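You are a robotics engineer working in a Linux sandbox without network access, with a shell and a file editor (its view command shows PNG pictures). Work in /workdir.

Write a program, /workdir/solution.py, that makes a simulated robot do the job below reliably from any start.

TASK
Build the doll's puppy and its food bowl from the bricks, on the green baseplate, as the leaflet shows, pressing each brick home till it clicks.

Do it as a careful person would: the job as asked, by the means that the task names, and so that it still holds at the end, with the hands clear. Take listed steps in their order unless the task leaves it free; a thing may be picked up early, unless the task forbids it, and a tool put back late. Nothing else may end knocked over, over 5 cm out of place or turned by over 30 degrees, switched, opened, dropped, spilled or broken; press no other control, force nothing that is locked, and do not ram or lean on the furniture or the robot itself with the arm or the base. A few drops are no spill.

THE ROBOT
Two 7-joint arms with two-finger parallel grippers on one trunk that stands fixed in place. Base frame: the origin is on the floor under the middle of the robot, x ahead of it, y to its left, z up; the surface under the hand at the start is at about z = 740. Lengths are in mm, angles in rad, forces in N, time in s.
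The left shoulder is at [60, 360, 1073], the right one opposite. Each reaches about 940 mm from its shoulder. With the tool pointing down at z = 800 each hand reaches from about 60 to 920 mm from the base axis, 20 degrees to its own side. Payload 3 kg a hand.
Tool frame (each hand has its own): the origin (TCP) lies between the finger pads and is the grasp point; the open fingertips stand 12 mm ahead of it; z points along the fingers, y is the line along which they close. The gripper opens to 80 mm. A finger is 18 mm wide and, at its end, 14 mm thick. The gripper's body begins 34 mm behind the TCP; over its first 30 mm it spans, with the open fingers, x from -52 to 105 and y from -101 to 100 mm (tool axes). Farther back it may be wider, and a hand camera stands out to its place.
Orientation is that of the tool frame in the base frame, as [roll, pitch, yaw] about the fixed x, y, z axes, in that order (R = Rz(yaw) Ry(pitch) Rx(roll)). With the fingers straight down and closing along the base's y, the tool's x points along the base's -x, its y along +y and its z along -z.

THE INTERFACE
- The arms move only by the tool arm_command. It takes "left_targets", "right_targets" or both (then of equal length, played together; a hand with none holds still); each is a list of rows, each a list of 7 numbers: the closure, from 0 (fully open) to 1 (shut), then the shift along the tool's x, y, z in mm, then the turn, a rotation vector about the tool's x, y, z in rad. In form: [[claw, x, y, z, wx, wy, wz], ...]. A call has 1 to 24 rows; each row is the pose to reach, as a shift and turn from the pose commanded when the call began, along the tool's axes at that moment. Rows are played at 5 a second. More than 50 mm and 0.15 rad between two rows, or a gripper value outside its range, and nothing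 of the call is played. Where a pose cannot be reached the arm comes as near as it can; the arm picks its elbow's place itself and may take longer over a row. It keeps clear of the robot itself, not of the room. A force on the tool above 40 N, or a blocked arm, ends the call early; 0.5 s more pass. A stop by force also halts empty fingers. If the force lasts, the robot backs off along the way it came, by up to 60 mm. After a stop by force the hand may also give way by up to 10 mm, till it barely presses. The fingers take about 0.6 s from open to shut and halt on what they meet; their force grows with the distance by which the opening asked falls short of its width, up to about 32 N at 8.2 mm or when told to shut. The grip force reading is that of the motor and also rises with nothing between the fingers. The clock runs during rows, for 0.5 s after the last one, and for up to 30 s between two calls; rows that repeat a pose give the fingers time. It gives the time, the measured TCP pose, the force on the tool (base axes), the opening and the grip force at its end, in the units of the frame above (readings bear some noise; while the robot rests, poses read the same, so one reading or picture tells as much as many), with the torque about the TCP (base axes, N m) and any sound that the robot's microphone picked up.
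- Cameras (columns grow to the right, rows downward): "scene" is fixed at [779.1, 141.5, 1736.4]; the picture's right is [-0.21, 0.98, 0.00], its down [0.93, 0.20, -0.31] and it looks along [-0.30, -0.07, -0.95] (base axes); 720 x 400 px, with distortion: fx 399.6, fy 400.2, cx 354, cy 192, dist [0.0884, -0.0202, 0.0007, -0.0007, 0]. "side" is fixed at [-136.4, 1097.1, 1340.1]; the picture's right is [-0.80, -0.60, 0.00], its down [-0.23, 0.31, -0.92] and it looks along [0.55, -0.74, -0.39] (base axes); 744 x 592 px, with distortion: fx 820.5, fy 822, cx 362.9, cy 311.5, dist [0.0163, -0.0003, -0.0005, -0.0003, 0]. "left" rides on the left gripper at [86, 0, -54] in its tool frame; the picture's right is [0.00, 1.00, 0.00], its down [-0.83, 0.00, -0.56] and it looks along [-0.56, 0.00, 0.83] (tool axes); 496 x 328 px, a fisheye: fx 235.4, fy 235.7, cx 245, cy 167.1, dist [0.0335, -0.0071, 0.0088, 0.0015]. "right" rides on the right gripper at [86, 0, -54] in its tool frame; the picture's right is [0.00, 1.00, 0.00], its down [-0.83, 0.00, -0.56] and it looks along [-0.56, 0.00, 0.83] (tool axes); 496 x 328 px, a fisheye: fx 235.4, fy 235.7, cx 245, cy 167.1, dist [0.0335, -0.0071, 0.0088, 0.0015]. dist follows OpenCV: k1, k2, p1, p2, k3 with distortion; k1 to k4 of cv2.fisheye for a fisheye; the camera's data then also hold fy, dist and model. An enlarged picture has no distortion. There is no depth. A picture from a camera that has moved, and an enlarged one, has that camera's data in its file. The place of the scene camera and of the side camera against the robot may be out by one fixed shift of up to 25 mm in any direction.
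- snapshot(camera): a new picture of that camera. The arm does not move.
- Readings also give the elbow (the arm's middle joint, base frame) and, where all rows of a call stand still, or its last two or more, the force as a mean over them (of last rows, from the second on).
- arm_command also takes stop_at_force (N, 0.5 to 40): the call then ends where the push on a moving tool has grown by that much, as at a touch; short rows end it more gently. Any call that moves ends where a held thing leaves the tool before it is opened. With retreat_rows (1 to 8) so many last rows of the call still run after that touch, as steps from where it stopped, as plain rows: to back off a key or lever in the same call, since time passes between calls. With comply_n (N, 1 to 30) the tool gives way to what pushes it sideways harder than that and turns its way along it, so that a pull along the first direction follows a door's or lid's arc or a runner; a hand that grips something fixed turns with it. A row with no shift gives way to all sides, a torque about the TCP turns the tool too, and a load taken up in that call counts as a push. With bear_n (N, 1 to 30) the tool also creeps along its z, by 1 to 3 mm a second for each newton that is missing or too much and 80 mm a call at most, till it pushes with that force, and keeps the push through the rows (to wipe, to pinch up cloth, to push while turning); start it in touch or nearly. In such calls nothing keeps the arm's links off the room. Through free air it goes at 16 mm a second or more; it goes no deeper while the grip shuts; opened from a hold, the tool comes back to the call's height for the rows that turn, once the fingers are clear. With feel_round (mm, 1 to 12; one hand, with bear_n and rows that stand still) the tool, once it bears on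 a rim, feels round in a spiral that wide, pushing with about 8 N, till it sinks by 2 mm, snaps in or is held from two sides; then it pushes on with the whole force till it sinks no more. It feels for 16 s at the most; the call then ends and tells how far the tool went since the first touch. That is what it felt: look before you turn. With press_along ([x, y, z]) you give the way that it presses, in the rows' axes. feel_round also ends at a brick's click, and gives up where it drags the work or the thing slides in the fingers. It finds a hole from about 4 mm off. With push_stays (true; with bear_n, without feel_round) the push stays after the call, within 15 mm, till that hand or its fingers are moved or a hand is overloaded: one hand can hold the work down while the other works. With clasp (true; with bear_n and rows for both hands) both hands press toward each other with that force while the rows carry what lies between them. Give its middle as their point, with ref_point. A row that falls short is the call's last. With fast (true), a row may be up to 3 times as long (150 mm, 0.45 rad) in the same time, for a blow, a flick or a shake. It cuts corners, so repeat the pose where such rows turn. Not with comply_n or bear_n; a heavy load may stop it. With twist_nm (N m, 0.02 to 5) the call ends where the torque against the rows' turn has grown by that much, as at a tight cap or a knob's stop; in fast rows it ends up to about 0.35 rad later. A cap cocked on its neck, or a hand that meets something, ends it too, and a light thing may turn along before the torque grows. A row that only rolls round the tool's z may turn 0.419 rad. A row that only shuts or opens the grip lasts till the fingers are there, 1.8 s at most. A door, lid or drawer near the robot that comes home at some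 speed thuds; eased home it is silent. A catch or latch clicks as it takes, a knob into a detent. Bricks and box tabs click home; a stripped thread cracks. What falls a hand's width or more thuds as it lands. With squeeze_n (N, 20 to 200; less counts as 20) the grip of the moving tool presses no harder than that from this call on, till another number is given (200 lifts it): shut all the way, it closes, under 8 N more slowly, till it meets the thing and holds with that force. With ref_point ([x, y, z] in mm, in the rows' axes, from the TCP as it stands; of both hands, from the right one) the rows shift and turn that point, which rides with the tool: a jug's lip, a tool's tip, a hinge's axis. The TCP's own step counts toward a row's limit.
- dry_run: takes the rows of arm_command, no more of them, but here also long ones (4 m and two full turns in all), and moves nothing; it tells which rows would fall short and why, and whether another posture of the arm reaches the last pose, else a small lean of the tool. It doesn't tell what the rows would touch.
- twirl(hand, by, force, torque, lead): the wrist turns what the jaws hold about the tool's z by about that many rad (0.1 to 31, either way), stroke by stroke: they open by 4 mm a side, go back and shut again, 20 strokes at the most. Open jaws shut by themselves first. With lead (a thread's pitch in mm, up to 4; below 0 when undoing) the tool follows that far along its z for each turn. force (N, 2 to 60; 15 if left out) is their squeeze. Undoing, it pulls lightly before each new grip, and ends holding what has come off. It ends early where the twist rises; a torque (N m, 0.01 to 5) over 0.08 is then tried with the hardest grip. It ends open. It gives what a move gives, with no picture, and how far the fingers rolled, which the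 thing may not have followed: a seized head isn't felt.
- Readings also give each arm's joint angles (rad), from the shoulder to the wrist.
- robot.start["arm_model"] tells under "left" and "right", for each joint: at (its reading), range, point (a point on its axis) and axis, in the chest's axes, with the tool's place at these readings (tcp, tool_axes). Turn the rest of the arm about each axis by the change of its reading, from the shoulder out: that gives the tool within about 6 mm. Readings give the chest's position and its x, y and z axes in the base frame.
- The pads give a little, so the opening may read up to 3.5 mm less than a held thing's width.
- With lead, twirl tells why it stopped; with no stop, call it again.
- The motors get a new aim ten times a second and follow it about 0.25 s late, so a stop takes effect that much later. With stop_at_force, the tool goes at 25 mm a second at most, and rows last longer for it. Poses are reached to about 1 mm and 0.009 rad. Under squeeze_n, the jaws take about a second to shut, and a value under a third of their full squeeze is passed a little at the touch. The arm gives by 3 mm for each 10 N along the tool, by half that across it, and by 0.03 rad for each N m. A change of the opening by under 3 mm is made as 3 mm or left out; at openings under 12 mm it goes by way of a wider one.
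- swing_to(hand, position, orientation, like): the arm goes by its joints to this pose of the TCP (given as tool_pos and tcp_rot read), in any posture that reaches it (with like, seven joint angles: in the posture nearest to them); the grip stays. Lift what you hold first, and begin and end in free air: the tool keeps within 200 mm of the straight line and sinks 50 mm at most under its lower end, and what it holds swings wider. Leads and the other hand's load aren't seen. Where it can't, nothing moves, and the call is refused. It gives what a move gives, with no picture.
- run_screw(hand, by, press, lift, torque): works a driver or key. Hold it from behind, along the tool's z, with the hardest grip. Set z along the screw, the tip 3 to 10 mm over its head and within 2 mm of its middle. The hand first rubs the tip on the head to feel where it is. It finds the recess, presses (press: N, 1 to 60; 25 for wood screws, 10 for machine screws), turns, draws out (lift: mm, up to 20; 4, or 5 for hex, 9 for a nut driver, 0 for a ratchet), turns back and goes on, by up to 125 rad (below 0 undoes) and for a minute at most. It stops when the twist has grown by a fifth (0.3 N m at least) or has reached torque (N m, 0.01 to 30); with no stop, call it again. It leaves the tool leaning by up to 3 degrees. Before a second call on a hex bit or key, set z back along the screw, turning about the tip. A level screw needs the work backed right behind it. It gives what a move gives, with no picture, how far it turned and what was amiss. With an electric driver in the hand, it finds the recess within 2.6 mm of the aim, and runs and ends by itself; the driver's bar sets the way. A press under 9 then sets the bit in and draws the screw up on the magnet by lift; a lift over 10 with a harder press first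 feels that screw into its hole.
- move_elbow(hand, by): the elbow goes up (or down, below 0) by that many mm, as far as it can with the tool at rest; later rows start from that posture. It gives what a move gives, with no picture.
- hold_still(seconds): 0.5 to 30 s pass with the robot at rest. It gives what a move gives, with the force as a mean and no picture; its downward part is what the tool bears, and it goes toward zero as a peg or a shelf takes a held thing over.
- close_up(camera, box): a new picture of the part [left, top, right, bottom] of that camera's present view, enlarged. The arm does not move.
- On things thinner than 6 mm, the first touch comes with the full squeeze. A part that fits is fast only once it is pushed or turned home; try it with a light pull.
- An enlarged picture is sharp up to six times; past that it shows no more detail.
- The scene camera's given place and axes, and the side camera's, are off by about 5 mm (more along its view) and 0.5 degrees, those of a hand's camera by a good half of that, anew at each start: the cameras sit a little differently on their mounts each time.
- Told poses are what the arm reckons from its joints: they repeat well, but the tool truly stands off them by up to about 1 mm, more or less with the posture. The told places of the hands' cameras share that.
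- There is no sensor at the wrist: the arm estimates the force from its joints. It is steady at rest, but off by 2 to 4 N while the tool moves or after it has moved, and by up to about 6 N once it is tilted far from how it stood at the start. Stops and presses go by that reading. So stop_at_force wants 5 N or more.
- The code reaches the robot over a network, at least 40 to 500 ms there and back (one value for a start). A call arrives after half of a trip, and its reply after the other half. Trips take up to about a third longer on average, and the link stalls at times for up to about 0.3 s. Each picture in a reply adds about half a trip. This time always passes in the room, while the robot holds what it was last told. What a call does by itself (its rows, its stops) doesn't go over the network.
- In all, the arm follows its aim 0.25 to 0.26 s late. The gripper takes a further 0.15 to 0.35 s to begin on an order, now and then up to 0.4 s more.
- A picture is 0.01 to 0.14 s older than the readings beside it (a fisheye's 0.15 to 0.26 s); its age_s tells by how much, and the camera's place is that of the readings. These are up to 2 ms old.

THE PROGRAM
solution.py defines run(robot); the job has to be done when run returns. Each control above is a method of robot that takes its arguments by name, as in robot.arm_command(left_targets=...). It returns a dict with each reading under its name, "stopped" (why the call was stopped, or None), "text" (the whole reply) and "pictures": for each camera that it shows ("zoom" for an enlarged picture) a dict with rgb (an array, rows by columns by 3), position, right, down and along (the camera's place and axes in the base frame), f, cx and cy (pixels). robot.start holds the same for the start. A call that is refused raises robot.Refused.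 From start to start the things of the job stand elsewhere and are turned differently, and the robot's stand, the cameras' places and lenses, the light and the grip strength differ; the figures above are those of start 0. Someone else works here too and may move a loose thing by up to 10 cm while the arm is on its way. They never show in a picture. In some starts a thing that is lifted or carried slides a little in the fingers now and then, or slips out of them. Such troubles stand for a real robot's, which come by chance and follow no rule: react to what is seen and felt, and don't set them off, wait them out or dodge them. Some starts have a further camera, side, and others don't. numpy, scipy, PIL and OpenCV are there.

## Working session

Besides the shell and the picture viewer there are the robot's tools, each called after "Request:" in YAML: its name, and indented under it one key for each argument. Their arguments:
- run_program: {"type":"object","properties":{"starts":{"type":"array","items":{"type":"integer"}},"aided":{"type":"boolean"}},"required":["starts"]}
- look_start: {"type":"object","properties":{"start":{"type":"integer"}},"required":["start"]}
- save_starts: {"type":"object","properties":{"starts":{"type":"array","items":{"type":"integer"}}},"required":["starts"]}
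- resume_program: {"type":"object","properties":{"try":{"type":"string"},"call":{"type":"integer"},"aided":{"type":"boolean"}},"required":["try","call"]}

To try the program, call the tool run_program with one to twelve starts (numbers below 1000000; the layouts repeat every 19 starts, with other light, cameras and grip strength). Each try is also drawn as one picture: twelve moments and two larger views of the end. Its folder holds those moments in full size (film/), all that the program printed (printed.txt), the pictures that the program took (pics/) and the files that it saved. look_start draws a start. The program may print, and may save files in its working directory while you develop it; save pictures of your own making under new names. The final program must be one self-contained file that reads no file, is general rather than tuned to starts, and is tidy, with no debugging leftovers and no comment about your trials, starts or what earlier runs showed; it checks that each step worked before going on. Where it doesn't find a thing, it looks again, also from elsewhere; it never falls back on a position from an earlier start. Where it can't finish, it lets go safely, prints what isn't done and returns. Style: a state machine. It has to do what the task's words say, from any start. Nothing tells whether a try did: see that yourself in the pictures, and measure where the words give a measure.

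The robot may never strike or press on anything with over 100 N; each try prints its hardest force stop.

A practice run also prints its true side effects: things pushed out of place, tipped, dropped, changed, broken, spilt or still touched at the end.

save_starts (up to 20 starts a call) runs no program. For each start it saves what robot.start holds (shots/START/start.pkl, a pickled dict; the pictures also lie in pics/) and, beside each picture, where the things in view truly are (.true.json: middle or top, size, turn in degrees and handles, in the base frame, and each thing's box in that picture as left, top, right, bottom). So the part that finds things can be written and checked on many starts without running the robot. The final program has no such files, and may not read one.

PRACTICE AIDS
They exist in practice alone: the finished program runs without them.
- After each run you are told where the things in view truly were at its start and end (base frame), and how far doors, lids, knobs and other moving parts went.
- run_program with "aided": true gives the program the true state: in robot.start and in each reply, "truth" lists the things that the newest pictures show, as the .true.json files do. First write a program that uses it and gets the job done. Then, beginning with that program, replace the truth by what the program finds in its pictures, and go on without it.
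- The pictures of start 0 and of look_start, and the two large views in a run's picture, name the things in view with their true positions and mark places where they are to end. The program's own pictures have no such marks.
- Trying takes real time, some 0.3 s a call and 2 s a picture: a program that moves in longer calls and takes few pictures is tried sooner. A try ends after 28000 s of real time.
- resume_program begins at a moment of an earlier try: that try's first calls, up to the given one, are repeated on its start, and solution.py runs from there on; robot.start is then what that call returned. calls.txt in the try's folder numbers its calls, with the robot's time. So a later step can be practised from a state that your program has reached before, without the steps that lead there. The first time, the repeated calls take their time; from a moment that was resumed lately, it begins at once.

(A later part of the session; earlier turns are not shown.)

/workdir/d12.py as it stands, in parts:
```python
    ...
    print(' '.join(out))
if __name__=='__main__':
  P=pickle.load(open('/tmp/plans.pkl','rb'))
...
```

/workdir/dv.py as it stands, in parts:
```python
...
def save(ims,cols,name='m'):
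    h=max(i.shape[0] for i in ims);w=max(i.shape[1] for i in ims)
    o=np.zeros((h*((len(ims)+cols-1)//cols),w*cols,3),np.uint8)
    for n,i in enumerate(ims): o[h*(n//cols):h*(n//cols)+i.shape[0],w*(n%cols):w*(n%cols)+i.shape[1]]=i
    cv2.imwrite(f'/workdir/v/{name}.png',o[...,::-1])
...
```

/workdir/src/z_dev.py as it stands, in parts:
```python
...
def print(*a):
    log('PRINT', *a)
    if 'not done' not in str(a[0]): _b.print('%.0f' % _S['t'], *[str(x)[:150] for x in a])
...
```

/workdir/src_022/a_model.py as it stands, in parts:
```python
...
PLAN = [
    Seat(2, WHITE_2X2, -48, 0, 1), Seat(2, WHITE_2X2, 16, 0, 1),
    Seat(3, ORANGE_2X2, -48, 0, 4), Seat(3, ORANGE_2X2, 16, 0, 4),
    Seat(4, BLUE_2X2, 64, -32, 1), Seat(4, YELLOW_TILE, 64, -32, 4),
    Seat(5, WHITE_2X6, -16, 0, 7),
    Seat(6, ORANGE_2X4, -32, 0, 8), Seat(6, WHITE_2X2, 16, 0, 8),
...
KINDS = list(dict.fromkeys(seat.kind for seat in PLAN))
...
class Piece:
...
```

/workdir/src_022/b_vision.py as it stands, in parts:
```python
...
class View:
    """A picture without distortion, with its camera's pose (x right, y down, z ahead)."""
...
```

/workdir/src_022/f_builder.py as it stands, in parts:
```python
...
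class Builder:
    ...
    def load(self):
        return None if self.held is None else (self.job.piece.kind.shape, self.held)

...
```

Request:
run_program:
  starts: [0,3,4,5,6,10,11,12]
  aided: true

```text
start 0: the program ran to its end; ended at 703 s after 440 calls; force stops 0; side effects: puppy on the floor; picture: runs/024_start0/film.png
truly, at the start (base frame, mm): green base plate middle [515.0, -1.0, 745.0], turned -92.0 degrees; white two-by-two brick middle [478.0, -201.0, 752.0], turned -103.0 degrees; white two-by-two brick middle [554.0, 225.0, 752.0], turned -82.0 degrees; orange two-by-two brick middle [575.0, 158.0, 752.0], turned 146.0 degrees; orange two-by-two brick middle [628.0, -25.0, 752.0], turned 45.0 degrees; blue two-by-two brick middle [697.0, 10.0, 752.0], turned 172.0 degrees; yellow two-by-two building tile middle [678.0, -105.0, 743.0], turned 102.0 degrees; white two-by-six building plate middle [660.0, 362.0, 745.0], turned -41.0 degrees; orange two-by-four brick middle [568.0, -157.0, 752.0], turned 1.0 degrees; white two-by-two brick middle [426.0, -96.0, 752.0], turned -166.0 degrees; brown two-by-two building tile middle [531.0, 363.0, 743.0], turned 177.0 degrees; orange two-by-two sloped brick middle [515.0, 283.0, 752.0], turned -138.0 degrees; red two-by-two building plate middle [400.0, 18.0, 745.0], turned -73.0 degrees; white two-by-three brick middle [708.0, 95.0, 752.0], turned -91.0 degrees; orange two-by-four building plate middle [453.0, 204.0, 745.0], turned -159.0 degrees; black one-by-two building tile middle [712.0, 473.0, 743.0], turned 57.0 degrees
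truly, at the end (base frame, mm): green base plate middle [516.0, 0.0, 745.0], turned -92.0 degrees; white two-by-two brick middle [515.0, -16.0, 758.0], turned -2.0 degrees; white two-by-two brick middle [575.0, 24.0, 756.0], turned 24.0 degrees; orange two-by-two brick middle [518.0, 48.0, 777.0], turned -2.0 degrees; orange two-by-two brick middle [545.0, -124.0, 756.0], turned 27.0 degrees; blue two-by-two brick middle [520.0, 18.0, 791.0], turned 178.0 degrees; yellow two-by-two building tile middle [678.0, -105.0, 743.0], turned 102.0 degrees; white two-by-six building plate middle [660.0, 362.0, 745.0], turned -41.0 degrees; orange two-by-four brick middle [568.0, -157.0, 752.0], turned 1.0 degrees; white two-by-two brick middle [518.0, 48.0, 758.0], turned -2.0 degrees; brown two-by-two building tile middle [519.0, 16.0, 762.0], turned 88.0 degrees; orange two-by-two sloped brick middle [578.0, -101.0, 746.0], turned -105.0 degrees; red two-by-two building plate middle [400.0, 18.0, 745.0], turned -73.0 degrees; white two-by-three brick middle [408.0, 23.0, 762.0], turned -46.0 degrees; orange two-by-four building plate middle [453.0, 204.0, 745.0], turned -159.0 degrees; black one-by-two building tile middle [662.0, -74.0, 743.0], turned 97.0 degrees
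k 4
1 white 2x3 brick [417.  22.] 0
2 black 1x2 tile [640. -39.] 0
3 orange 2x4 plate [479. -12.] 1
4 brown 1x2 brick [409.  14.] 1
5 brown 2x2 tile [519.  11.] 1
6 blue 2x2 brick [518.  10.] 1
7 white 2x2 brick [633. -28.] 1
8 orange sloped brick [627. -37.] 1
9 orange 2x2 brick [530. -34.] 1
built 4 troubles 0 real 994

start 3: the program ran to its end; ended at 861 s after 494 calls; force stops 0; side effects: none; picture: runs/024_start3/film.png
truly, at the start (base frame, mm): green base plate middle [561.0, 52.0, 745.0], turned -89.0 degrees; white two-by-two brick middle [616.0, -234.0, 752.0], turned 124.0 degrees; white two-by-two brick middle [600.0, 182.0, 752.0], turned 162.0 degrees; orange two-by-two brick middle [522.0, 326.0, 752.0], turned -83.0 degrees; orange two-by-two brick middle [467.0, -295.0, 752.0], turned 120.0 degrees; blue two-by-two brick middle [411.0, 144.0, 752.0], turned 130.0 degrees; yellow two-by-two building tile middle [393.0, 79.0, 743.0], turned 33.0 degrees; white two-by-six building plate middle [590.0, 416.0, 745.0], turned 50.0 degrees; orange two-by-four brick middle [466.0, -165.0, 752.0], turned 170.0 degrees; white two-by-two brick middle [428.0, -25.0, 752.0], turned 88.0 degrees; brown two-by-two building tile middle [537.0, 209.0, 743.0], turned -69.0 degrees; orange two-by-two sloped brick middle [402.0, 260.0, 752.0], turned 163.0 degrees; red two-by-two building plate middle [456.0, -239.0, 745.0], turned -92.0 degrees; white two-by-three brick middle [364.0, 404.0, 752.0], turned -78.0 degrees; orange two-by-four building plate middle [654.0, -117.0, 745.0], turned -95.0 degrees; black one-by-two building tile middle [474.0, 254.0, 743.0], turned -171.0 degrees
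truly, at the end (base frame, mm): green base plate middle [673.0, 194.0, 745.0], turned -100.0 degrees; white two-by-two brick middle [676.0, 210.0, 758.0], turned 170.0 degrees; white two-by-two brick middle [676.0, 210.0, 803.0], turned 170.0 degrees; orange two-by-two brick middle [676.0, 210.0, 777.0], turned -10.0 degrees; orange two-by-two brick middle [428.0, 58.0, 756.0], turned 50.0 degrees; blue two-by-two brick middle [716.0, 252.0, 758.0], turned 170.0 degrees; yellow two-by-two building tile middle [716.0, 252.0, 769.0], turned 80.0 degrees; white two-by-six building plate middle [670.0, 178.0, 790.0], turned -100.0 degrees; orange two-by-four brick middle [668.0, 163.0, 803.0], turned -100.0 degrees; white two-by-two brick middle [665.0, 147.0, 758.0], turned 170.0 degrees; brown two-by-two building tile middle [775.0, 224.0, 750.0], turned -24.0 degrees; orange two-by-two sloped brick middle [721.0, 118.0, 756.0], turned -100.0 degrees; red two-by-two building plate middle [618.0, 171.0, 751.0], turned -10.0 degrees; white two-by-three brick middle [364.0, 404.0, 752.0], turned -78.0 degrees; orange two-by-four building plate middle [505.0, -258.0, 745.0], turned -158.0 degrees; black one-by-two building tile middle [474.0, 254.0, 743.0], turned -171.0 degrees
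k 9
226 reach: the blue 2x2 brick is not where it was
1 brown 1x2 brick [656. 186.] 1
2 orange 2x4 plate [ 543. -255.] 0
3 orange sloped brick [581.  94.] 1
694 set_down: the left hand fell short
4 orange 2x2 brick [443.  45.] 1
5 red 2x2 plate [626. 174.] 1
6 brown 2x2 tile [695. 213.] 1
built 9 troubles 2 real 1140

start 4: the program ran to its end; ended at 549 s after 310 calls; force stops 0; side effects: none; picture: runs/024_start4/film.png
truly, at the start (base frame, mm): green base plate middle [664.0, -47.0, 745.0], turned -92.0 degrees; white two-by-two brick middle [528.0, -53.0, 752.0], turned -128.0 degrees; white two-by-two brick middle [567.0, 64.0, 752.0], turned 70.0 degrees; orange two-by-two brick middle [511.0, 23.0, 752.0], turned 180.0 degrees; orange two-by-two brick middle [686.0, -239.0, 752.0], turned -129.0 degrees; blue two-by-two brick middle [520.0, 220.0, 752.0], turned 164.0 degrees; yellow two-by-two building tile middle [752.0, -297.0, 743.0], turned 8.0 degrees; white two-by-six building plate middle [766.0, 362.0, 745.0], turned -158.0 degrees; orange two-by-four brick middle [582.0, -232.0, 752.0], turned -143.0 degrees; white two-by-two brick middle [536.0, -125.0, 752.0], turned -171.0 degrees; brown two-by-two building tile middle [854.0, 290.0, 743.0], turned 153.0 degrees; orange two-by-two sloped brick middle [606.0, 210.0, 752.0], turned -150.0 degrees; red two-by-two building plate middle [615.0, -371.0, 745.0], turned 129.0 degrees; white two-by-three brick middle [642.0, 273.0, 752.0], turned -30.0 degrees; orange two-by-four building plate middle [773.0, -72.0, 745.0], turned 7.0 degrees; black one-by-two building tile middle [510.0, 100.0, 743.0], turned -120.0 degrees
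truly, at the end (base frame, mm): green base plate middle [664.0, -47.0, 745.0], turned -92.0 degrees; white two-by-two brick middle [528.0, -52.0, 752.0], turned -129.0 degrees; white two-by-two brick middle [647.0, 97.0, 755.0], turned 151.0 degrees; orange two-by-two brick middle [511.0, 23.0, 752.0], turned 180.0 degrees; orange two-by-two brick middle [662.0, -106.0, 762.0], turned -103.0 degrees; blue two-by-two brick middle [520.0, 220.0, 752.0], turned 164.0 degrees; yellow two-by-two building tile middle [674.0, 89.0, 760.0], turned 47.0 degrees; white two-by-six building plate middle [652.0, -49.0, 756.0], turned 158.0 degrees; orange two-by-four brick middle [571.0, -78.0, 756.0], turned 60.0 degrees; white two-by-two brick middle [536.0, -125.0, 752.0], turned -171.0 degrees; brown two-by-two building tile middle [854.0, 290.0, 743.0], turned 153.0 degrees; orange two-by-two sloped brick middle [606.0, 210.0, 752.0], turned -150.0 degrees; red two-by-two building plate middle [615.0, -371.0, 745.0], turned 129.0 degrees; white two-by-three brick middle [628.0, -99.0, 767.0], turned -92.0 degrees; orange two-by-four building plate middle [773.0, -73.0, 745.0], turned 7.0 degrees; black one-by-two building tile middle [718.0, -6.0, 747.0], turned -92.0 degrees
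k 0
1 white 2x2 brick [672.  93.] 0
2 black 1x2 tile [722. -10.] 1
3 orange 2x2 brick [ 662. -106.] 1
4 brown 1x2 brick [726. -24.] 1
5 white 2x6 plate [653. -50.] 1
6 orange 2x4 plate [642.  10.] 1
7 orange 2x4 brick [546. -66.] 1
8 yellow 2x2 tile [662.  92.] 1
9 white 2x3 brick [647. -81.] 1
built 0 troubles 0 real 659

start 5: the program ran to its end; ended at 649 s after 414 calls; force stops 0; side effects: none; picture: runs/024_start5/film.png
truly, at the start (base frame, mm): green base plate middle [579.0, -84.0, 745.0], turned -92.0 degrees; white two-by-two brick middle [480.0, -321.0, 752.0], turned 12.0 degrees; white two-by-two brick middle [513.0, 110.0, 752.0], turned 133.0 degrees; orange two-by-two brick middle [700.0, -58.0, 752.0], turned 170.0 degrees; orange two-by-two brick middle [610.0, -325.0, 752.0], turned -112.0 degrees; blue two-by-two brick middle [723.0, 328.0, 752.0], turned 64.0 degrees; yellow two-by-two building tile middle [695.0, -308.0, 743.0], turned -28.0 degrees; white two-by-six building plate middle [666.0, 206.0, 745.0], turned -104.0 degrees; orange two-by-four brick middle [566.0, 49.0, 752.0], turned 14.0 degrees; white two-by-two brick middle [626.0, -426.0, 752.0], turned 161.0 degrees; brown two-by-two building tile middle [447.0, 167.0, 743.0], turned -165.0 degrees; orange two-by-two sloped brick middle [467.0, 19.0, 752.0], turned -146.0 degrees; red two-by-two building plate middle [520.0, -487.0, 745.0], turned 72.0 degrees; white two-by-three brick middle [583.0, -227.0, 752.0], turned 15.0 degrees; orange two-by-four building plate middle [720.0, -192.0, 745.0], turned -25.0 degrees; black one-by-two building tile middle [450.0, 85.0, 743.0], turned -3.0 degrees
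truly, at the end (base frame, mm): green base plate middle [579.0, -84.0, 745.0], turned -92.0 degrees; white two-by-two brick middle [581.0, -36.0, 758.0], turned 178.0 degrees; white two-by-two brick middle [579.0, -100.0, 758.0], turned -92.0 degrees; orange two-by-two brick middle [700.0, -58.0, 752.0], turned 170.0 degrees; orange two-by-two brick middle [579.0, -100.0, 777.0], turned -2.0 degrees; blue two-by-two brick middle [545.0, -147.0, 758.0], turned -92.0 degrees; yellow two-by-two building tile middle [545.0, -147.0, 769.0], turned 178.0 degrees; white two-by-six building plate middle [580.0, -68.0, 790.0], turned -92.0 degrees; orange two-by-four brick middle [566.0, 49.0, 752.0], turned 14.0 degrees; white two-by-two brick middle [515.0, -244.0, 756.0], turned -46.0 degrees; brown two-by-two building tile middle [447.0, 167.0, 743.0], turned -165.0 degrees; orange two-by-two sloped brick middle [469.0, -157.0, 775.0], turned -20.0 degrees; red two-by-two building plate middle [576.0, -135.0, 765.0], turned 86.0 degrees; white two-by-three brick middle [474.0, -16.0, 756.0], turned -68.0 degrees; orange two-by-four building plate middle [549.0, -28.0, 756.0], turned 90.0 degrees; black one-by-two building tile middle [450.0, 85.0, 743.0], turned -3.0 degrees
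k 7
1 white 2x2 brick [ 483. -168.] 1
2 orange sloped brick [ 469. -157.] 0
3 orange 2x4 plate [541. -47.] 1
4 brown 1x2 brick [578.  46.] 1
5 white 2x3 brick [549. -15.] 1
6 red 2x2 plate [ 568. -125.] 1
built 7 troubles 0 real 936

start 6: the program ran to its end; ended at 513 s after 328 calls; force stops 0; side effects: none; picture: runs/024_start6/film.png
truly, at the start (base frame, mm): green base plate middle [561.0, 52.0, 745.0], turned -89.0 degrees; white two-by-two brick middle [684.0, -121.0, 752.0], turned -3.0 degrees; white two-by-two brick middle [653.0, 372.0, 752.0], turned -144.0 degrees; orange two-by-two brick middle [535.0, 354.0, 752.0], turned 45.0 degrees; orange two-by-two brick middle [568.0, -201.0, 752.0], turned -146.0 degrees; blue two-by-two brick middle [441.0, 56.0, 752.0], turned 61.0 degrees; yellow two-by-two building tile middle [468.0, -37.0, 743.0], turned 84.0 degrees; white two-by-six building plate middle [628.0, 267.0, 745.0], turned -22.0 degrees; orange two-by-four brick middle [686.0, -36.0, 752.0], turned -65.0 degrees; white two-by-two brick middle [640.0, -219.0, 752.0], turned -44.0 degrees; brown two-by-two building tile middle [534.0, 237.0, 743.0], turned -123.0 degrees; orange two-by-two sloped brick middle [652.0, 53.0, 752.0], turned 140.0 degrees; red two-by-two building plate middle [450.0, 196.0, 745.0], turned 168.0 degrees; white two-by-three brick middle [508.0, 429.0, 752.0], turned 155.0 degrees; orange two-by-four building plate middle [418.0, -143.0, 745.0], turned -89.0 degrees; black one-by-two building tile middle [551.0, 180.0, 743.0], turned -71.0 degrees
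truly, at the end (base frame, mm): green base plate middle [560.0, 52.0, 745.0], turned -89.0 degrees; white two-by-two brick middle [543.0, -261.0, 752.0], turned -79.0 degrees; white two-by-two brick middle [560.0, 68.0, 758.0], turned -89.0 degrees; orange two-by-two brick middle [535.0, 354.0, 752.0], turned 45.0 degrees; orange two-by-two brick middle [596.0, -57.0, 752.0], turned 83.0 degrees; blue two-by-two brick middle [441.0, 56.0, 752.0], turned 61.0 degrees; yellow two-by-two building tile middle [466.0, -37.0, 743.0], turned 86.0 degrees; white two-by-six building plate middle [425.0, 68.0, 764.0], turned -41.0 degrees; orange two-by-four brick middle [686.0, -36.0, 752.0], turned -65.0 degrees; white two-by-two brick middle [561.0, 4.0, 758.0], turned 1.0 degrees; brown two-by-two building tile middle [522.0, 104.0, 754.0], turned -123.0 degrees; orange two-by-two sloped brick middle [446.0, 136.0, 746.0], turned 160.0 degrees; red two-by-two building plate middle [534.0, 44.0, 763.0], turned 165.0 degrees; white two-by-three brick middle [489.0, -36.0, 756.0], turned 85.0 degrees; orange two-by-four building plate middle [418.0, -143.0, 745.0], turned -89.0 degrees; black one-by-two building tile middle [551.0, 180.0, 743.0], turned -71.0 degrees
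k 2
1 orange 2x2 brick [662.  43.] 0
2 white 2x6 plate [427.  62.] 1
3 red 2x2 plate [535.  50.] 1
4 white 2x3 brick [484. -35.] 1
5 orange 2x4 plate [576.  90.] 1
6 brown 1x2 brick [536.  48.] 1
7 white 2x2 brick [ 522. -265.] 1
8 orange sloped brick [437.  72.] 1
9 brown 2x2 tile [527. 102.] 1
built 2 troubles 0 real 661

start 10: the program ran to its end; ended at 505 s after 362 calls; force stops 0; side effects: none; picture: runs/024_start10/film.png
truly, at the start (base frame, mm): green base plate middle [536.0, -84.0, 745.0], turned 166.0 degrees; white two-by-two brick middle [664.0, -91.0, 752.0], turned 108.0 degrees; white two-by-two brick middle [562.0, 366.0, 752.0], turned -131.0 degrees; orange two-by-two brick middle [636.0, 87.0, 752.0], turned -145.0 degrees; orange two-by-two brick middle [480.0, -365.0, 752.0], turned 31.0 degrees; blue two-by-two brick middle [687.0, 169.0, 752.0], turned 0.0 degrees; yellow two-by-two building tile middle [540.0, -262.0, 743.0], turned 120.0 degrees; white two-by-six building plate middle [511.0, 281.0, 745.0], turned 144.0 degrees; orange two-by-four brick middle [447.0, -211.0, 752.0], turned 160.0 degrees; white two-by-two brick middle [695.0, -281.0, 752.0], turned 163.0 degrees; brown two-by-two building tile middle [500.0, 199.0, 743.0], turned -40.0 degrees; orange two-by-two sloped brick middle [463.0, 38.0, 752.0], turned 7.0 degrees; red two-by-two building plate middle [403.0, -101.0, 745.0], turned -83.0 degrees; white two-by-three brick middle [557.0, 35.0, 752.0], turned 10.0 degrees; orange two-by-four building plate middle [635.0, -398.0, 745.0], turned -38.0 degrees; black one-by-two building tile middle [500.0, 131.0, 743.0], turned -100.0 degrees
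truly, at the end (base frame, mm): green base plate middle [536.0, -84.0, 745.0], turned 166.0 degrees; white two-by-two brick middle [666.0, -91.0, 752.0], turned 110.0 degrees; white two-by-two brick middle [562.0, 366.0, 752.0], turned -131.0 degrees; orange two-by-two brick middle [636.0, 87.0, 752.0], turned -145.0 degrees; orange two-by-two brick middle [389.0, -155.0, 752.0], turned -105.0 degrees; blue two-by-two brick middle [448.0, -232.0, 756.0], turned 161.0 degrees; yellow two-by-two building tile middle [557.0, -13.0, 743.0], turned -66.0 degrees; white two-by-six building plate middle [511.0, 281.0, 745.0], turned 144.0 degrees; orange two-by-four brick middle [652.0, -167.0, 752.0], turned 8.0 degrees; white two-by-two brick middle [449.0, 13.0, 752.0], turned 155.0 degrees; brown two-by-two building tile middle [468.0, -100.0, 754.0], turned -60.0 degrees; orange two-by-two sloped brick middle [527.0, -101.0, 762.0], turned 169.0 degrees; red two-by-two building plate middle [411.0, -98.0, 745.0], turned -77.0 degrees; white two-by-three brick middle [557.0, 35.0, 752.0], turned 10.0 degrees; orange two-by-four building plate middle [640.0, -340.0, 745.0], turned -32.0 degrees; black one-by-two building tile middle [500.0, 131.0, 743.0], turned -100.0 degrees
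k 0
1 orange 2x2 brick [397. -93.] 1
2 yellow 2x2 tile [561.  20.] 0
3 orange sloped brick [ 527. -101.] 1
4 white 2x2 brick [550.  37.] 1
5 brown 2x2 tile [ 469. -100.] 1
6 pink 2x2 plate [535. -95.] 1
7 orange 2x4 brick [ 656. -106.] 1
422 set_down: the right hand was stopped in row 7 (right hand): the held thing left the tool; the commanded pose is now the measured one
9 blue 2x2 brick [ 526. -120.] 1
built 0 troubles 1 real 719

start 11: the program ran to its end; ended at 784 s after 498 calls; force stops 0; side effects: none; picture: runs/024_start11/film.png
truly, at the start (base frame, mm): green base plate middle [558.0, -118.0, 745.0], turned -90.0 degrees; white two-by-two brick middle [577.0, -383.0, 752.0], turned 1.0 degrees; white two-by-two brick middle [584.0, 133.0, 752.0], turned -47.0 degrees; orange two-by-two brick middle [521.0, 70.0, 752.0], turned -11.0 degrees; orange two-by-two brick middle [504.0, -333.0, 752.0], turned -69.0 degrees; blue two-by-two brick middle [681.0, 199.0, 752.0], turned 165.0 degrees; yellow two-by-two building tile middle [626.0, -446.0, 743.0], turned -104.0 degrees; white two-by-six building plate middle [432.0, 0.0, 745.0], turned -155.0 degrees; orange two-by-four brick middle [423.0, -232.0, 752.0], turned 75.0 degrees; white two-by-two brick middle [674.0, -171.0, 752.0], turned 134.0 degrees; brown two-by-two building tile middle [618.0, 34.0, 743.0], turned 69.0 degrees; orange two-by-two sloped brick middle [464.0, 224.0, 752.0], turned -13.0 degrees; red two-by-two building plate middle [425.0, -148.0, 745.0], turned -99.0 degrees; white two-by-three brick middle [661.0, -86.0, 752.0], turned -73.0 degrees; orange two-by-four building plate middle [538.0, -472.0, 745.0], turned 173.0 degrees; black one-by-two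 building tile middle [472.0, 77.0, 743.0], turned -69.0 degrees
truly, at the end (base frame, mm): 
k 4
1 orange sloped brick [485. -85.] 0
2 white 2x3 brick [ 499. -372.] 1
3 orange 2x4 plate [ 548. -121.] 1
4 orange 2x4 brick [602.  24.] 1
5 yellow 2x2 tile [546. -65.] 1
517 grasp: the left hand was stopped in row 1 (left hand): the force on the tool changed by as much as was asked; the commanded pose now lies on the row's
7 brown 1x2 brick [ 649. -109.] 0
8 blue 2x2 brick [ 428. -158.] 0
9 white 2x2 brick [ 527. -120.] 1
built 4 troubles 1 real 1026

start 12: the program ran to its end; ended at 748 s after 573 calls; force stops 1, the hardest at 40 N; side effects: none; picture: runs/024_start12/film.png
truly, at the start (base frame, mm): green base plate middle [532.0, 93.0, 745.0], turned 83.0 degrees; white two-by-two brick middle [604.0, -152.0, 752.0], turned -57.0 degrees; white two-by-two brick middle [485.0, 265.0, 752.0], turned 6.0 degrees; orange two-by-two brick middle [432.0, 467.0, 752.0], turned 30.0 degrees; orange two-by-two brick middle [686.0, 122.0, 752.0], turned -31.0 degrees; blue two-by-two brick middle [711.0, -19.0, 752.0], turned -5.0 degrees; yellow two-by-two building tile middle [410.0, -227.0, 743.0], turned -34.0 degrees; white two-by-six building plate middle [525.0, 418.0, 745.0], turned -138.0 degrees; orange two-by-four brick middle [508.0, -265.0, 752.0], turned -6.0 degrees; white two-by-two brick middle [580.0, -229.0, 752.0], turned -85.0 degrees; brown two-by-two building tile middle [429.0, 219.0, 743.0], turned 135.0 degrees; orange two-by-two sloped brick middle [630.0, 155.0, 752.0], turned -90.0 degrees; red two-by-two building plate middle [499.0, -144.0, 745.0], turned -131.0 degrees; white two-by-three brick middle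 [492.0, -43.0, 752.0], turned -131.0 degrees; orange two-by-four building plate middle [611.0, -76.0, 745.0], turned -168.0 degrees; black one-by-two building tile middle [690.0, 267.0, 743.0], turned 83.0 degrees
truly, at the end (base frame, mm): green base plate middle [530.0, 92.0, 745.0], turned 84.0 degrees; white two-by-two brick middle [528.0, 76.0, 758.0], turned 84.0 degrees; white two-by-two brick middle [535.0, 140.0, 758.0], turned -96.0 degrees; orange two-by-two brick middle [409.0, 29.0, 775.0], turned -140.0 degrees; orange two-by-two brick middle [528.0, 76.0, 777.0], turned 174.0 degrees; blue two-by-two brick middle [491.0, 32.0, 758.0], turned 174.0 degrees; yellow two-by-two building tile middle [491.0, 32.0, 769.0], turned 84.0 degrees; white two-by-six building plate middle [532.0, 108.0, 790.0], turned 84.0 degrees; orange two-by-four brick middle [534.0, 124.0, 803.0], turned 84.0 degrees; white two-by-two brick middle [528.0, 76.0, 803.0], turned -96.0 degrees; brown two-by-two building tile middle [532.0, 108.0, 814.0], turned 84.0 degrees; orange two-by-two sloped brick middle [535.0, 140.0, 822.0], turned -96.0 degrees; red two-by-two building plate middle [528.0, 76.0, 816.0], turned -96.0 degrees; white two-by-three brick middle [527.0, 68.0, 829.0], turned -96.0 degrees; orange two-by-four building plate middle [518.0, 249.0, 745.0], turned -106.0 degrees; black one-by-two building tile middle [690.0, 267.0, 743.0], turned 83.0 degrees
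k 13
166 reach: the orange 2x2 brick is not where it was
257 press: the right hand was stopped in row 4 (right hand): the force on the tool passed its limit at 40 N (the readings are from after the stop); the co
1 brown 1x2 brick [522. 370.] 1
2 orange 2x2 brick [407.  30.] 0
3 orange 2x4 plate [536. 169.] 0
built 13 troubles 2 real 1196
```

```bash
cd /workdir && cat > cases.py <<'E'
from dv import *
def cases(run='024'):
    for d in sorted(glob.glob(f'/workdir/runs/{run}_start*/rec.pkl')):
        D=pickle.load(open(d,'rb')); G={}
        for r in D['rec']:
            if r['tag']: G.setdefault(r['tag'][0],[]).append(r)
        for n,rs in G.items():
            tag=rs[0]['tag']
            if len(tag)<5: continue
            rs=rs[-4:]; r=rs[0]
            yield dict(name=d.split('start')[1].split('/')[0]+'.%d'%n,kind=KINDS[tag[1]],place=tag[2],truth=tag[3],views=[View(cv2.imdecode(q['jpg'],1),q['pose'],q['f'],q['c']) for q in rs],
                       grippers=[(q['tool'],q['w']) for q in rs],base=r['base'],built=[PLAN[i] for i in r['built']],loose=[Piece(KINDS[k],p) for k,p in r['loose']],scan=[View(cv2.imdecode(j,1),*o) for j,*o in D['scans'][tag[4]]][0])
if __name__=='__main__':
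    C=list(cases()); print(len(C))
    ims=[]
    for c in C:
        im=cv2.convertScaleAbs(cv2.resize(c['views'][1].rgb,(200,200),interpolation=cv2.INTER_AREA),alpha=1.3); cv2.putText(im,c['name']+' '+c['kind'].name,(2,12),0,.38,(0,255,255),1,cv2.LINE_AA); ims.append(im)
    save(ims,10)
E
python3 cases.py; grep -h DRY runs/024_start0/log.txt | cut -c1-900; grep -n -B12 -A25 "passed its limit" runs/024_start12/log.txt | head -60 | cut -c1-230
```

```text
58
238- 249.8    cmd r 2  [494.8, 32.4, 770.3] F [1.1, 0.9, -0.1] w 31.0 j 0.6 0.6 0.2 2.1 -0.2 0.5 -2.1
239- 249.8    ALIGNED 4 [ 0.31 -0.38  5.49  2.1  -3.99  2.  ]
240- 249.8 PRESS (real 409 call 209)
241- 250.9    cmd r 3  [495.2, 32.8, 769.3] F [0.8, 0.2, 3.0] w 31.0 j 0.6 0.6 0.2 2.1 -0.2 0.5 -2.1
242- 250.9    SUNK 2.5 [ 0.66  0.07  4.49  2.1  -3.99  4.  ] clicks 0 F 3.0 gap 4.0
243- 250.9    sight err [ 0.62 -0.3   4.25  2.1  -4.65  3.6 ] held [ 0.09 -0.34  0.85 -6.77  0.22 -0.66] gap 3.8 seat [ 0.23  0.57  0.99  0.58  0.71 -1.51] pic 80:0.62 80:0.58
244- 252.5    cmd r 4  [495.2, 32.8, 769.2] F [0.6, 0.1, 10.2] w 31.0 j 0.6 0.6 0.2 2.1 -0.2 0.5 -2.1
245- 252.5    SUNK 4.0 [ 0.62 -0.29  4.15  3.1  -4.65  3.61] clicks 0 F 10.2 gap 3.7
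246- 253.9    cmd r 4  [495.4, 32.9, 769.1] F [-1.6, -2.3, 18.7] w 31.0 j 0.5 0.6 0.2 2.0 -0.2 0.5 -2.1
247- 253.9    SUNK 4.0 [ 0.79 -0.18  4.05  2.1  -3.65  3.6 ] clicks 0 F 18.7 gap 3.5
248- 255.3    cmd r 4  [495.6, 33.1, 768.8] F [-2.5, -2.3, 26.6] w 31.0 j 0.6 0.6 0.2 2.1 -0.2 0.5 -2.1
249- 255.3    SUNK 4.0 [ 1.02  0.07  3.75  4.09 -6.66  3.63] clicks 0 F 26.6 gap 3.1
250: 256.8    cmd r 4  [494.4, 32.8, 764.0] F [0.7, 1.1, 0.1] w 30.9 j 0.6 0.6 0.2 2.1 -0.2 0.5 -2.1 heard: click stopped in row 4 (right hand): the force on the tool passed its limit at 40 N (the readings are from after the stop)
251: 256.8 PRINT press: the right hand was stopped in row 4 (right hand): the force on the tool passed its limit at 40 N (the readings are from after the stop); the commanded pose is now the measured one
252- 256.8 RECOVER (real 425 call 215)
253- 260.4    cmd r 1  [494.5, 32.9, 764.0] F [0.6, 0.8, 0.6] w 38.9 j 0.6 0.6 0.2 2.1 -0.2 0.5 -2.1
254- 261.4    cmd r 2  [494.1, 33.0, 798.4] F [1.6, 0.4, 0.0] w 38.9 j 0.5 0.6 0.2 2.1 -0.2 0.5 -2.1
255- 266.8    cmd r 24  [403.8, 115.7, 1004.0] F [0.3, 0.1, 0.9] w 38.9 j 0.9 0.2 0.0 2.0 -0.0 0.9 0.2
256- 269.0    cmd r 8  [374.4, 142.5, 1060.1] F [0.5, 0.6, -0.3] w 38.9 j 1.0 0.1 0.0 1.9 -0.0 1.1 1.0
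257- 269.0    stock [532.5 91.9 740.0 | -96.3] missing [] 15
258- 269.0 CHOOSE (real 445 call 225)
259- 269.0    JOB right yellow 2x2 tile [410.8 -226.7 753.7 | 55.4] seat 5 spot False cost 36 grip 0 w 32 open 47 slack 88
260- 269.0 REACH (real 446 call 225)
261- 276.7    cmd r 23  [411.4, -227.1, 791.8] F [-0.3, 1.1, 1.0] w 46.9 j 0.6 0.2 -0.2 2.8 0.2 0.2 -0.8
262- 276.7    seen pic 85 yellow 2x2 tile 0.67 [411.2 -227.0 740.0 | 55.6] expected [410.8 -226.7 740.0 | 55.4]
263- 277.9    cmd r 2  [411.5, -226.9, 777.6] F [0.1, 1.3, 0.7] w 46.9 j 0.6 0.3 -0.1 2.8 0.3 0.1 -0.8
264- 277.9 GRASP (real 455 call 228)
265- 279.6    cmd r 2 {'stop_at_force': 9} [411.9, -226.8, 754.7] F [-0.1, 0.7, 1.8] w 46.9 j 0.5 0.4 -0.1 2.7 0.3 0.1 -0.9
266- 281.4    cmd r 1  [412.1, -226.7, 754.6] F [-0.1, 0.6, 1.8] w 30.7 j 0.5 0.4 -0.1 2.7 0.3 0.1 -0.9 pic 86:0.76
267- 281.4    TAKEN [ 1.26  0.   -0.35 -0.   -0.13 -0.  ] z 1.25
268- 281.4 APPROACH (real 461 call 231)
269- 287.2    cmd r 24  [492.4, 32.1, 817.1] F [0.5, 1.3, -0.1] w 30.7 j 0.5 0.5 0.2 2.1 -0.2 0.6 -2.2
270- 287.2    sight err [-0.83 -0.08 36.89  0.92 -3.54 -8.  ] held [-0.01  1.19  0.43  1.92 -0.41 -0.01] gap 37.8 seat [-0.32 -0.44  1.34  1.38 -0.9   3.18] pic 87:0.67 88:0.91 88:0.71
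271- 287.2 ALIGN (real 473 call 234)
272- 288.9    cmd r 3 {'stop_at_force': 9} [493.0, 32.1, 805.1] F [0.5, 0.8, 1.2] w 30.7 j 0.5 0.5 0.2 2.1 -0.2 0.5 -2.2
273- 288.9    sight err [-0.08  0.34 25.13 -1.69 -3.28  0.1 ] held [ 0.    1.18  0.45  1.54 -1.18 -0.6 ] gap 25.2 seat [ 0.05 -0.6   1.12  1.26 -1.08  3.49] pic 89:0.87 89:0.66
274- 290.4    cmd r 3 {'stop_at_force': 9} [493.4, 31.5, 790.1] F [0.7, 1.2, 1.2] w 30.7 j 0.6 0.6 0.2 2.1 -0.2 0.5 -2.2
275- 290.4    sight err [ 0.17 -0.04 10.34 -2.5  -1.33  0.71] held [-0.01  1.21  0.4  -1.01 -0.84 -0.37] gap 10.2 seat [ 0.21 -0.35  0.87  0.66  0.07  2.1 ] pic 90:0.84 90:0.60
276- 291.6    cmd r 2 {'stop_at_force': 9} [493.0, 31.6, 784.6] F [0.8, 2.2, 1.0] w 30.7 j 0.5 0.6 0.2 2.1 -0.2 0.5 -2.2
```

View /workdir/v/m.png

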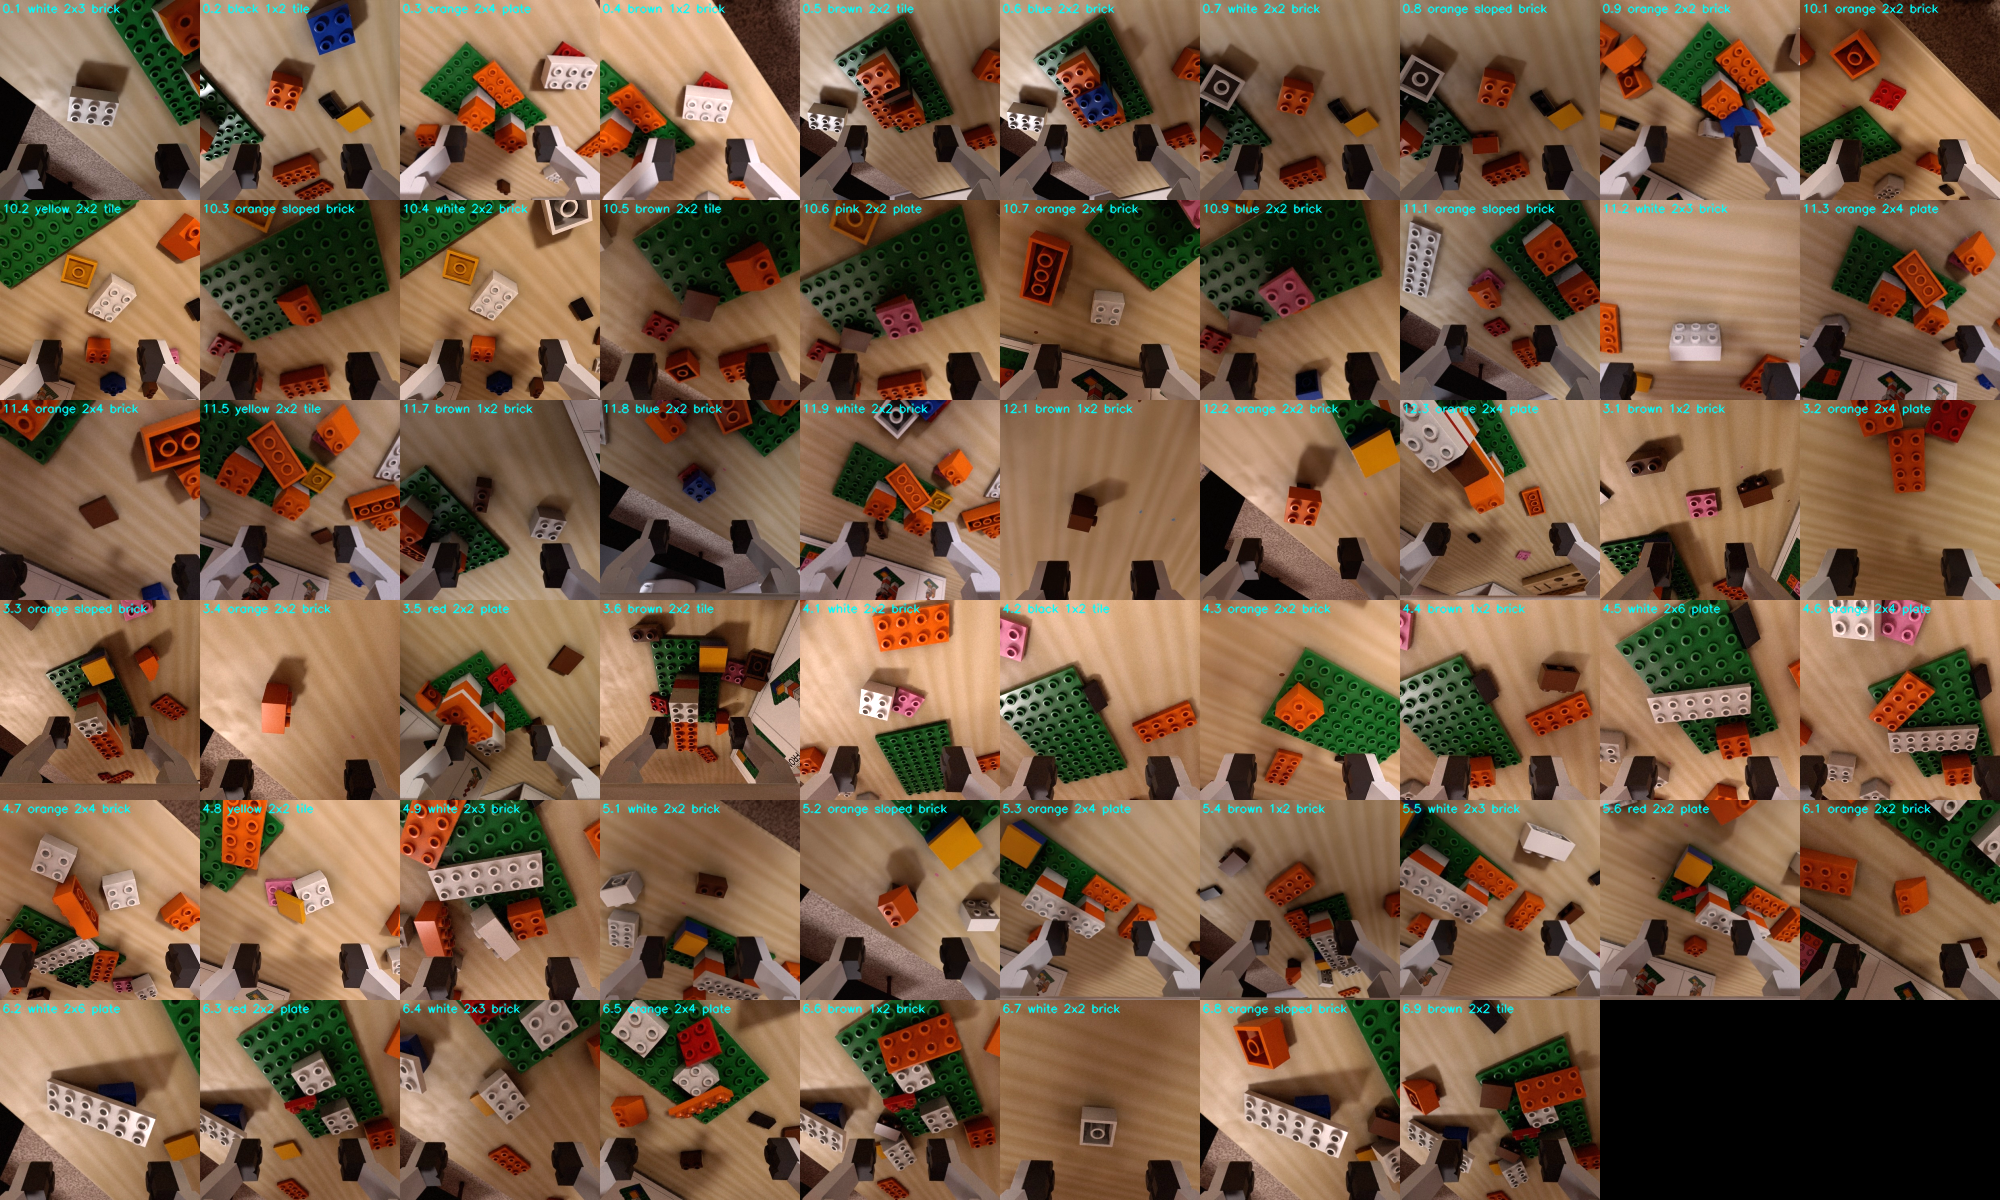

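```bash
cd /workdir && cat > d17.py <<'E'
from cases import *
C={c['name']:c for c in cases()}
ims=[]
for name,col,at,size in (('10.7','orange',None,0),):pass
def crop(name,k,cx,cy,h):
    im=C[name]['views'][k].rgb; cx,cy,h=[int(a*2.48) for a in (cx,cy,h)]
    return cv2.convertScaleAbs(cv2.resize(im[max(cy-h,0):cy+h,max(cx-h,0):cx+h],(400,400),interpolation=cv2.INTER_CUBIC),alpha=1.5)
save([crop('10.7',1,47,68,45),crop('10.2',1,80,70,28),crop('6.7',1,98,125,28),crop('11.5',1,90,62,50),crop('6.8',1,62,42,36),crop('3.6',1,160,70,25),crop('0.2',1,145,110,35),crop('4.7',1,78,108,40)],4)
E
python3 d17.py; grep -h DRY runs/024_start*/log.txt | head -2 | cut -c1-1200
```

```text
 619.9 DRY {'stopped': None, 'text': 'every row is in reach', 'every row is in reach': '', 'pictures': {}}
 619.9 DRY {'stopped': None, 'text': 'left hand would fall short: row 1 (row 1: joint 5 at its end (1 is at the shoulder); short by 1.0 mm and 0.454 rad; another posture of the arm reaches the last pose)', 'left hand would fall short': 'row 1 (row 1: joint 5 at its end (1 is at the shoulder); short by 1.0 mm and 0.454 rad; another posture of the arm reaches the last pose)', 'pictures': {}}
```

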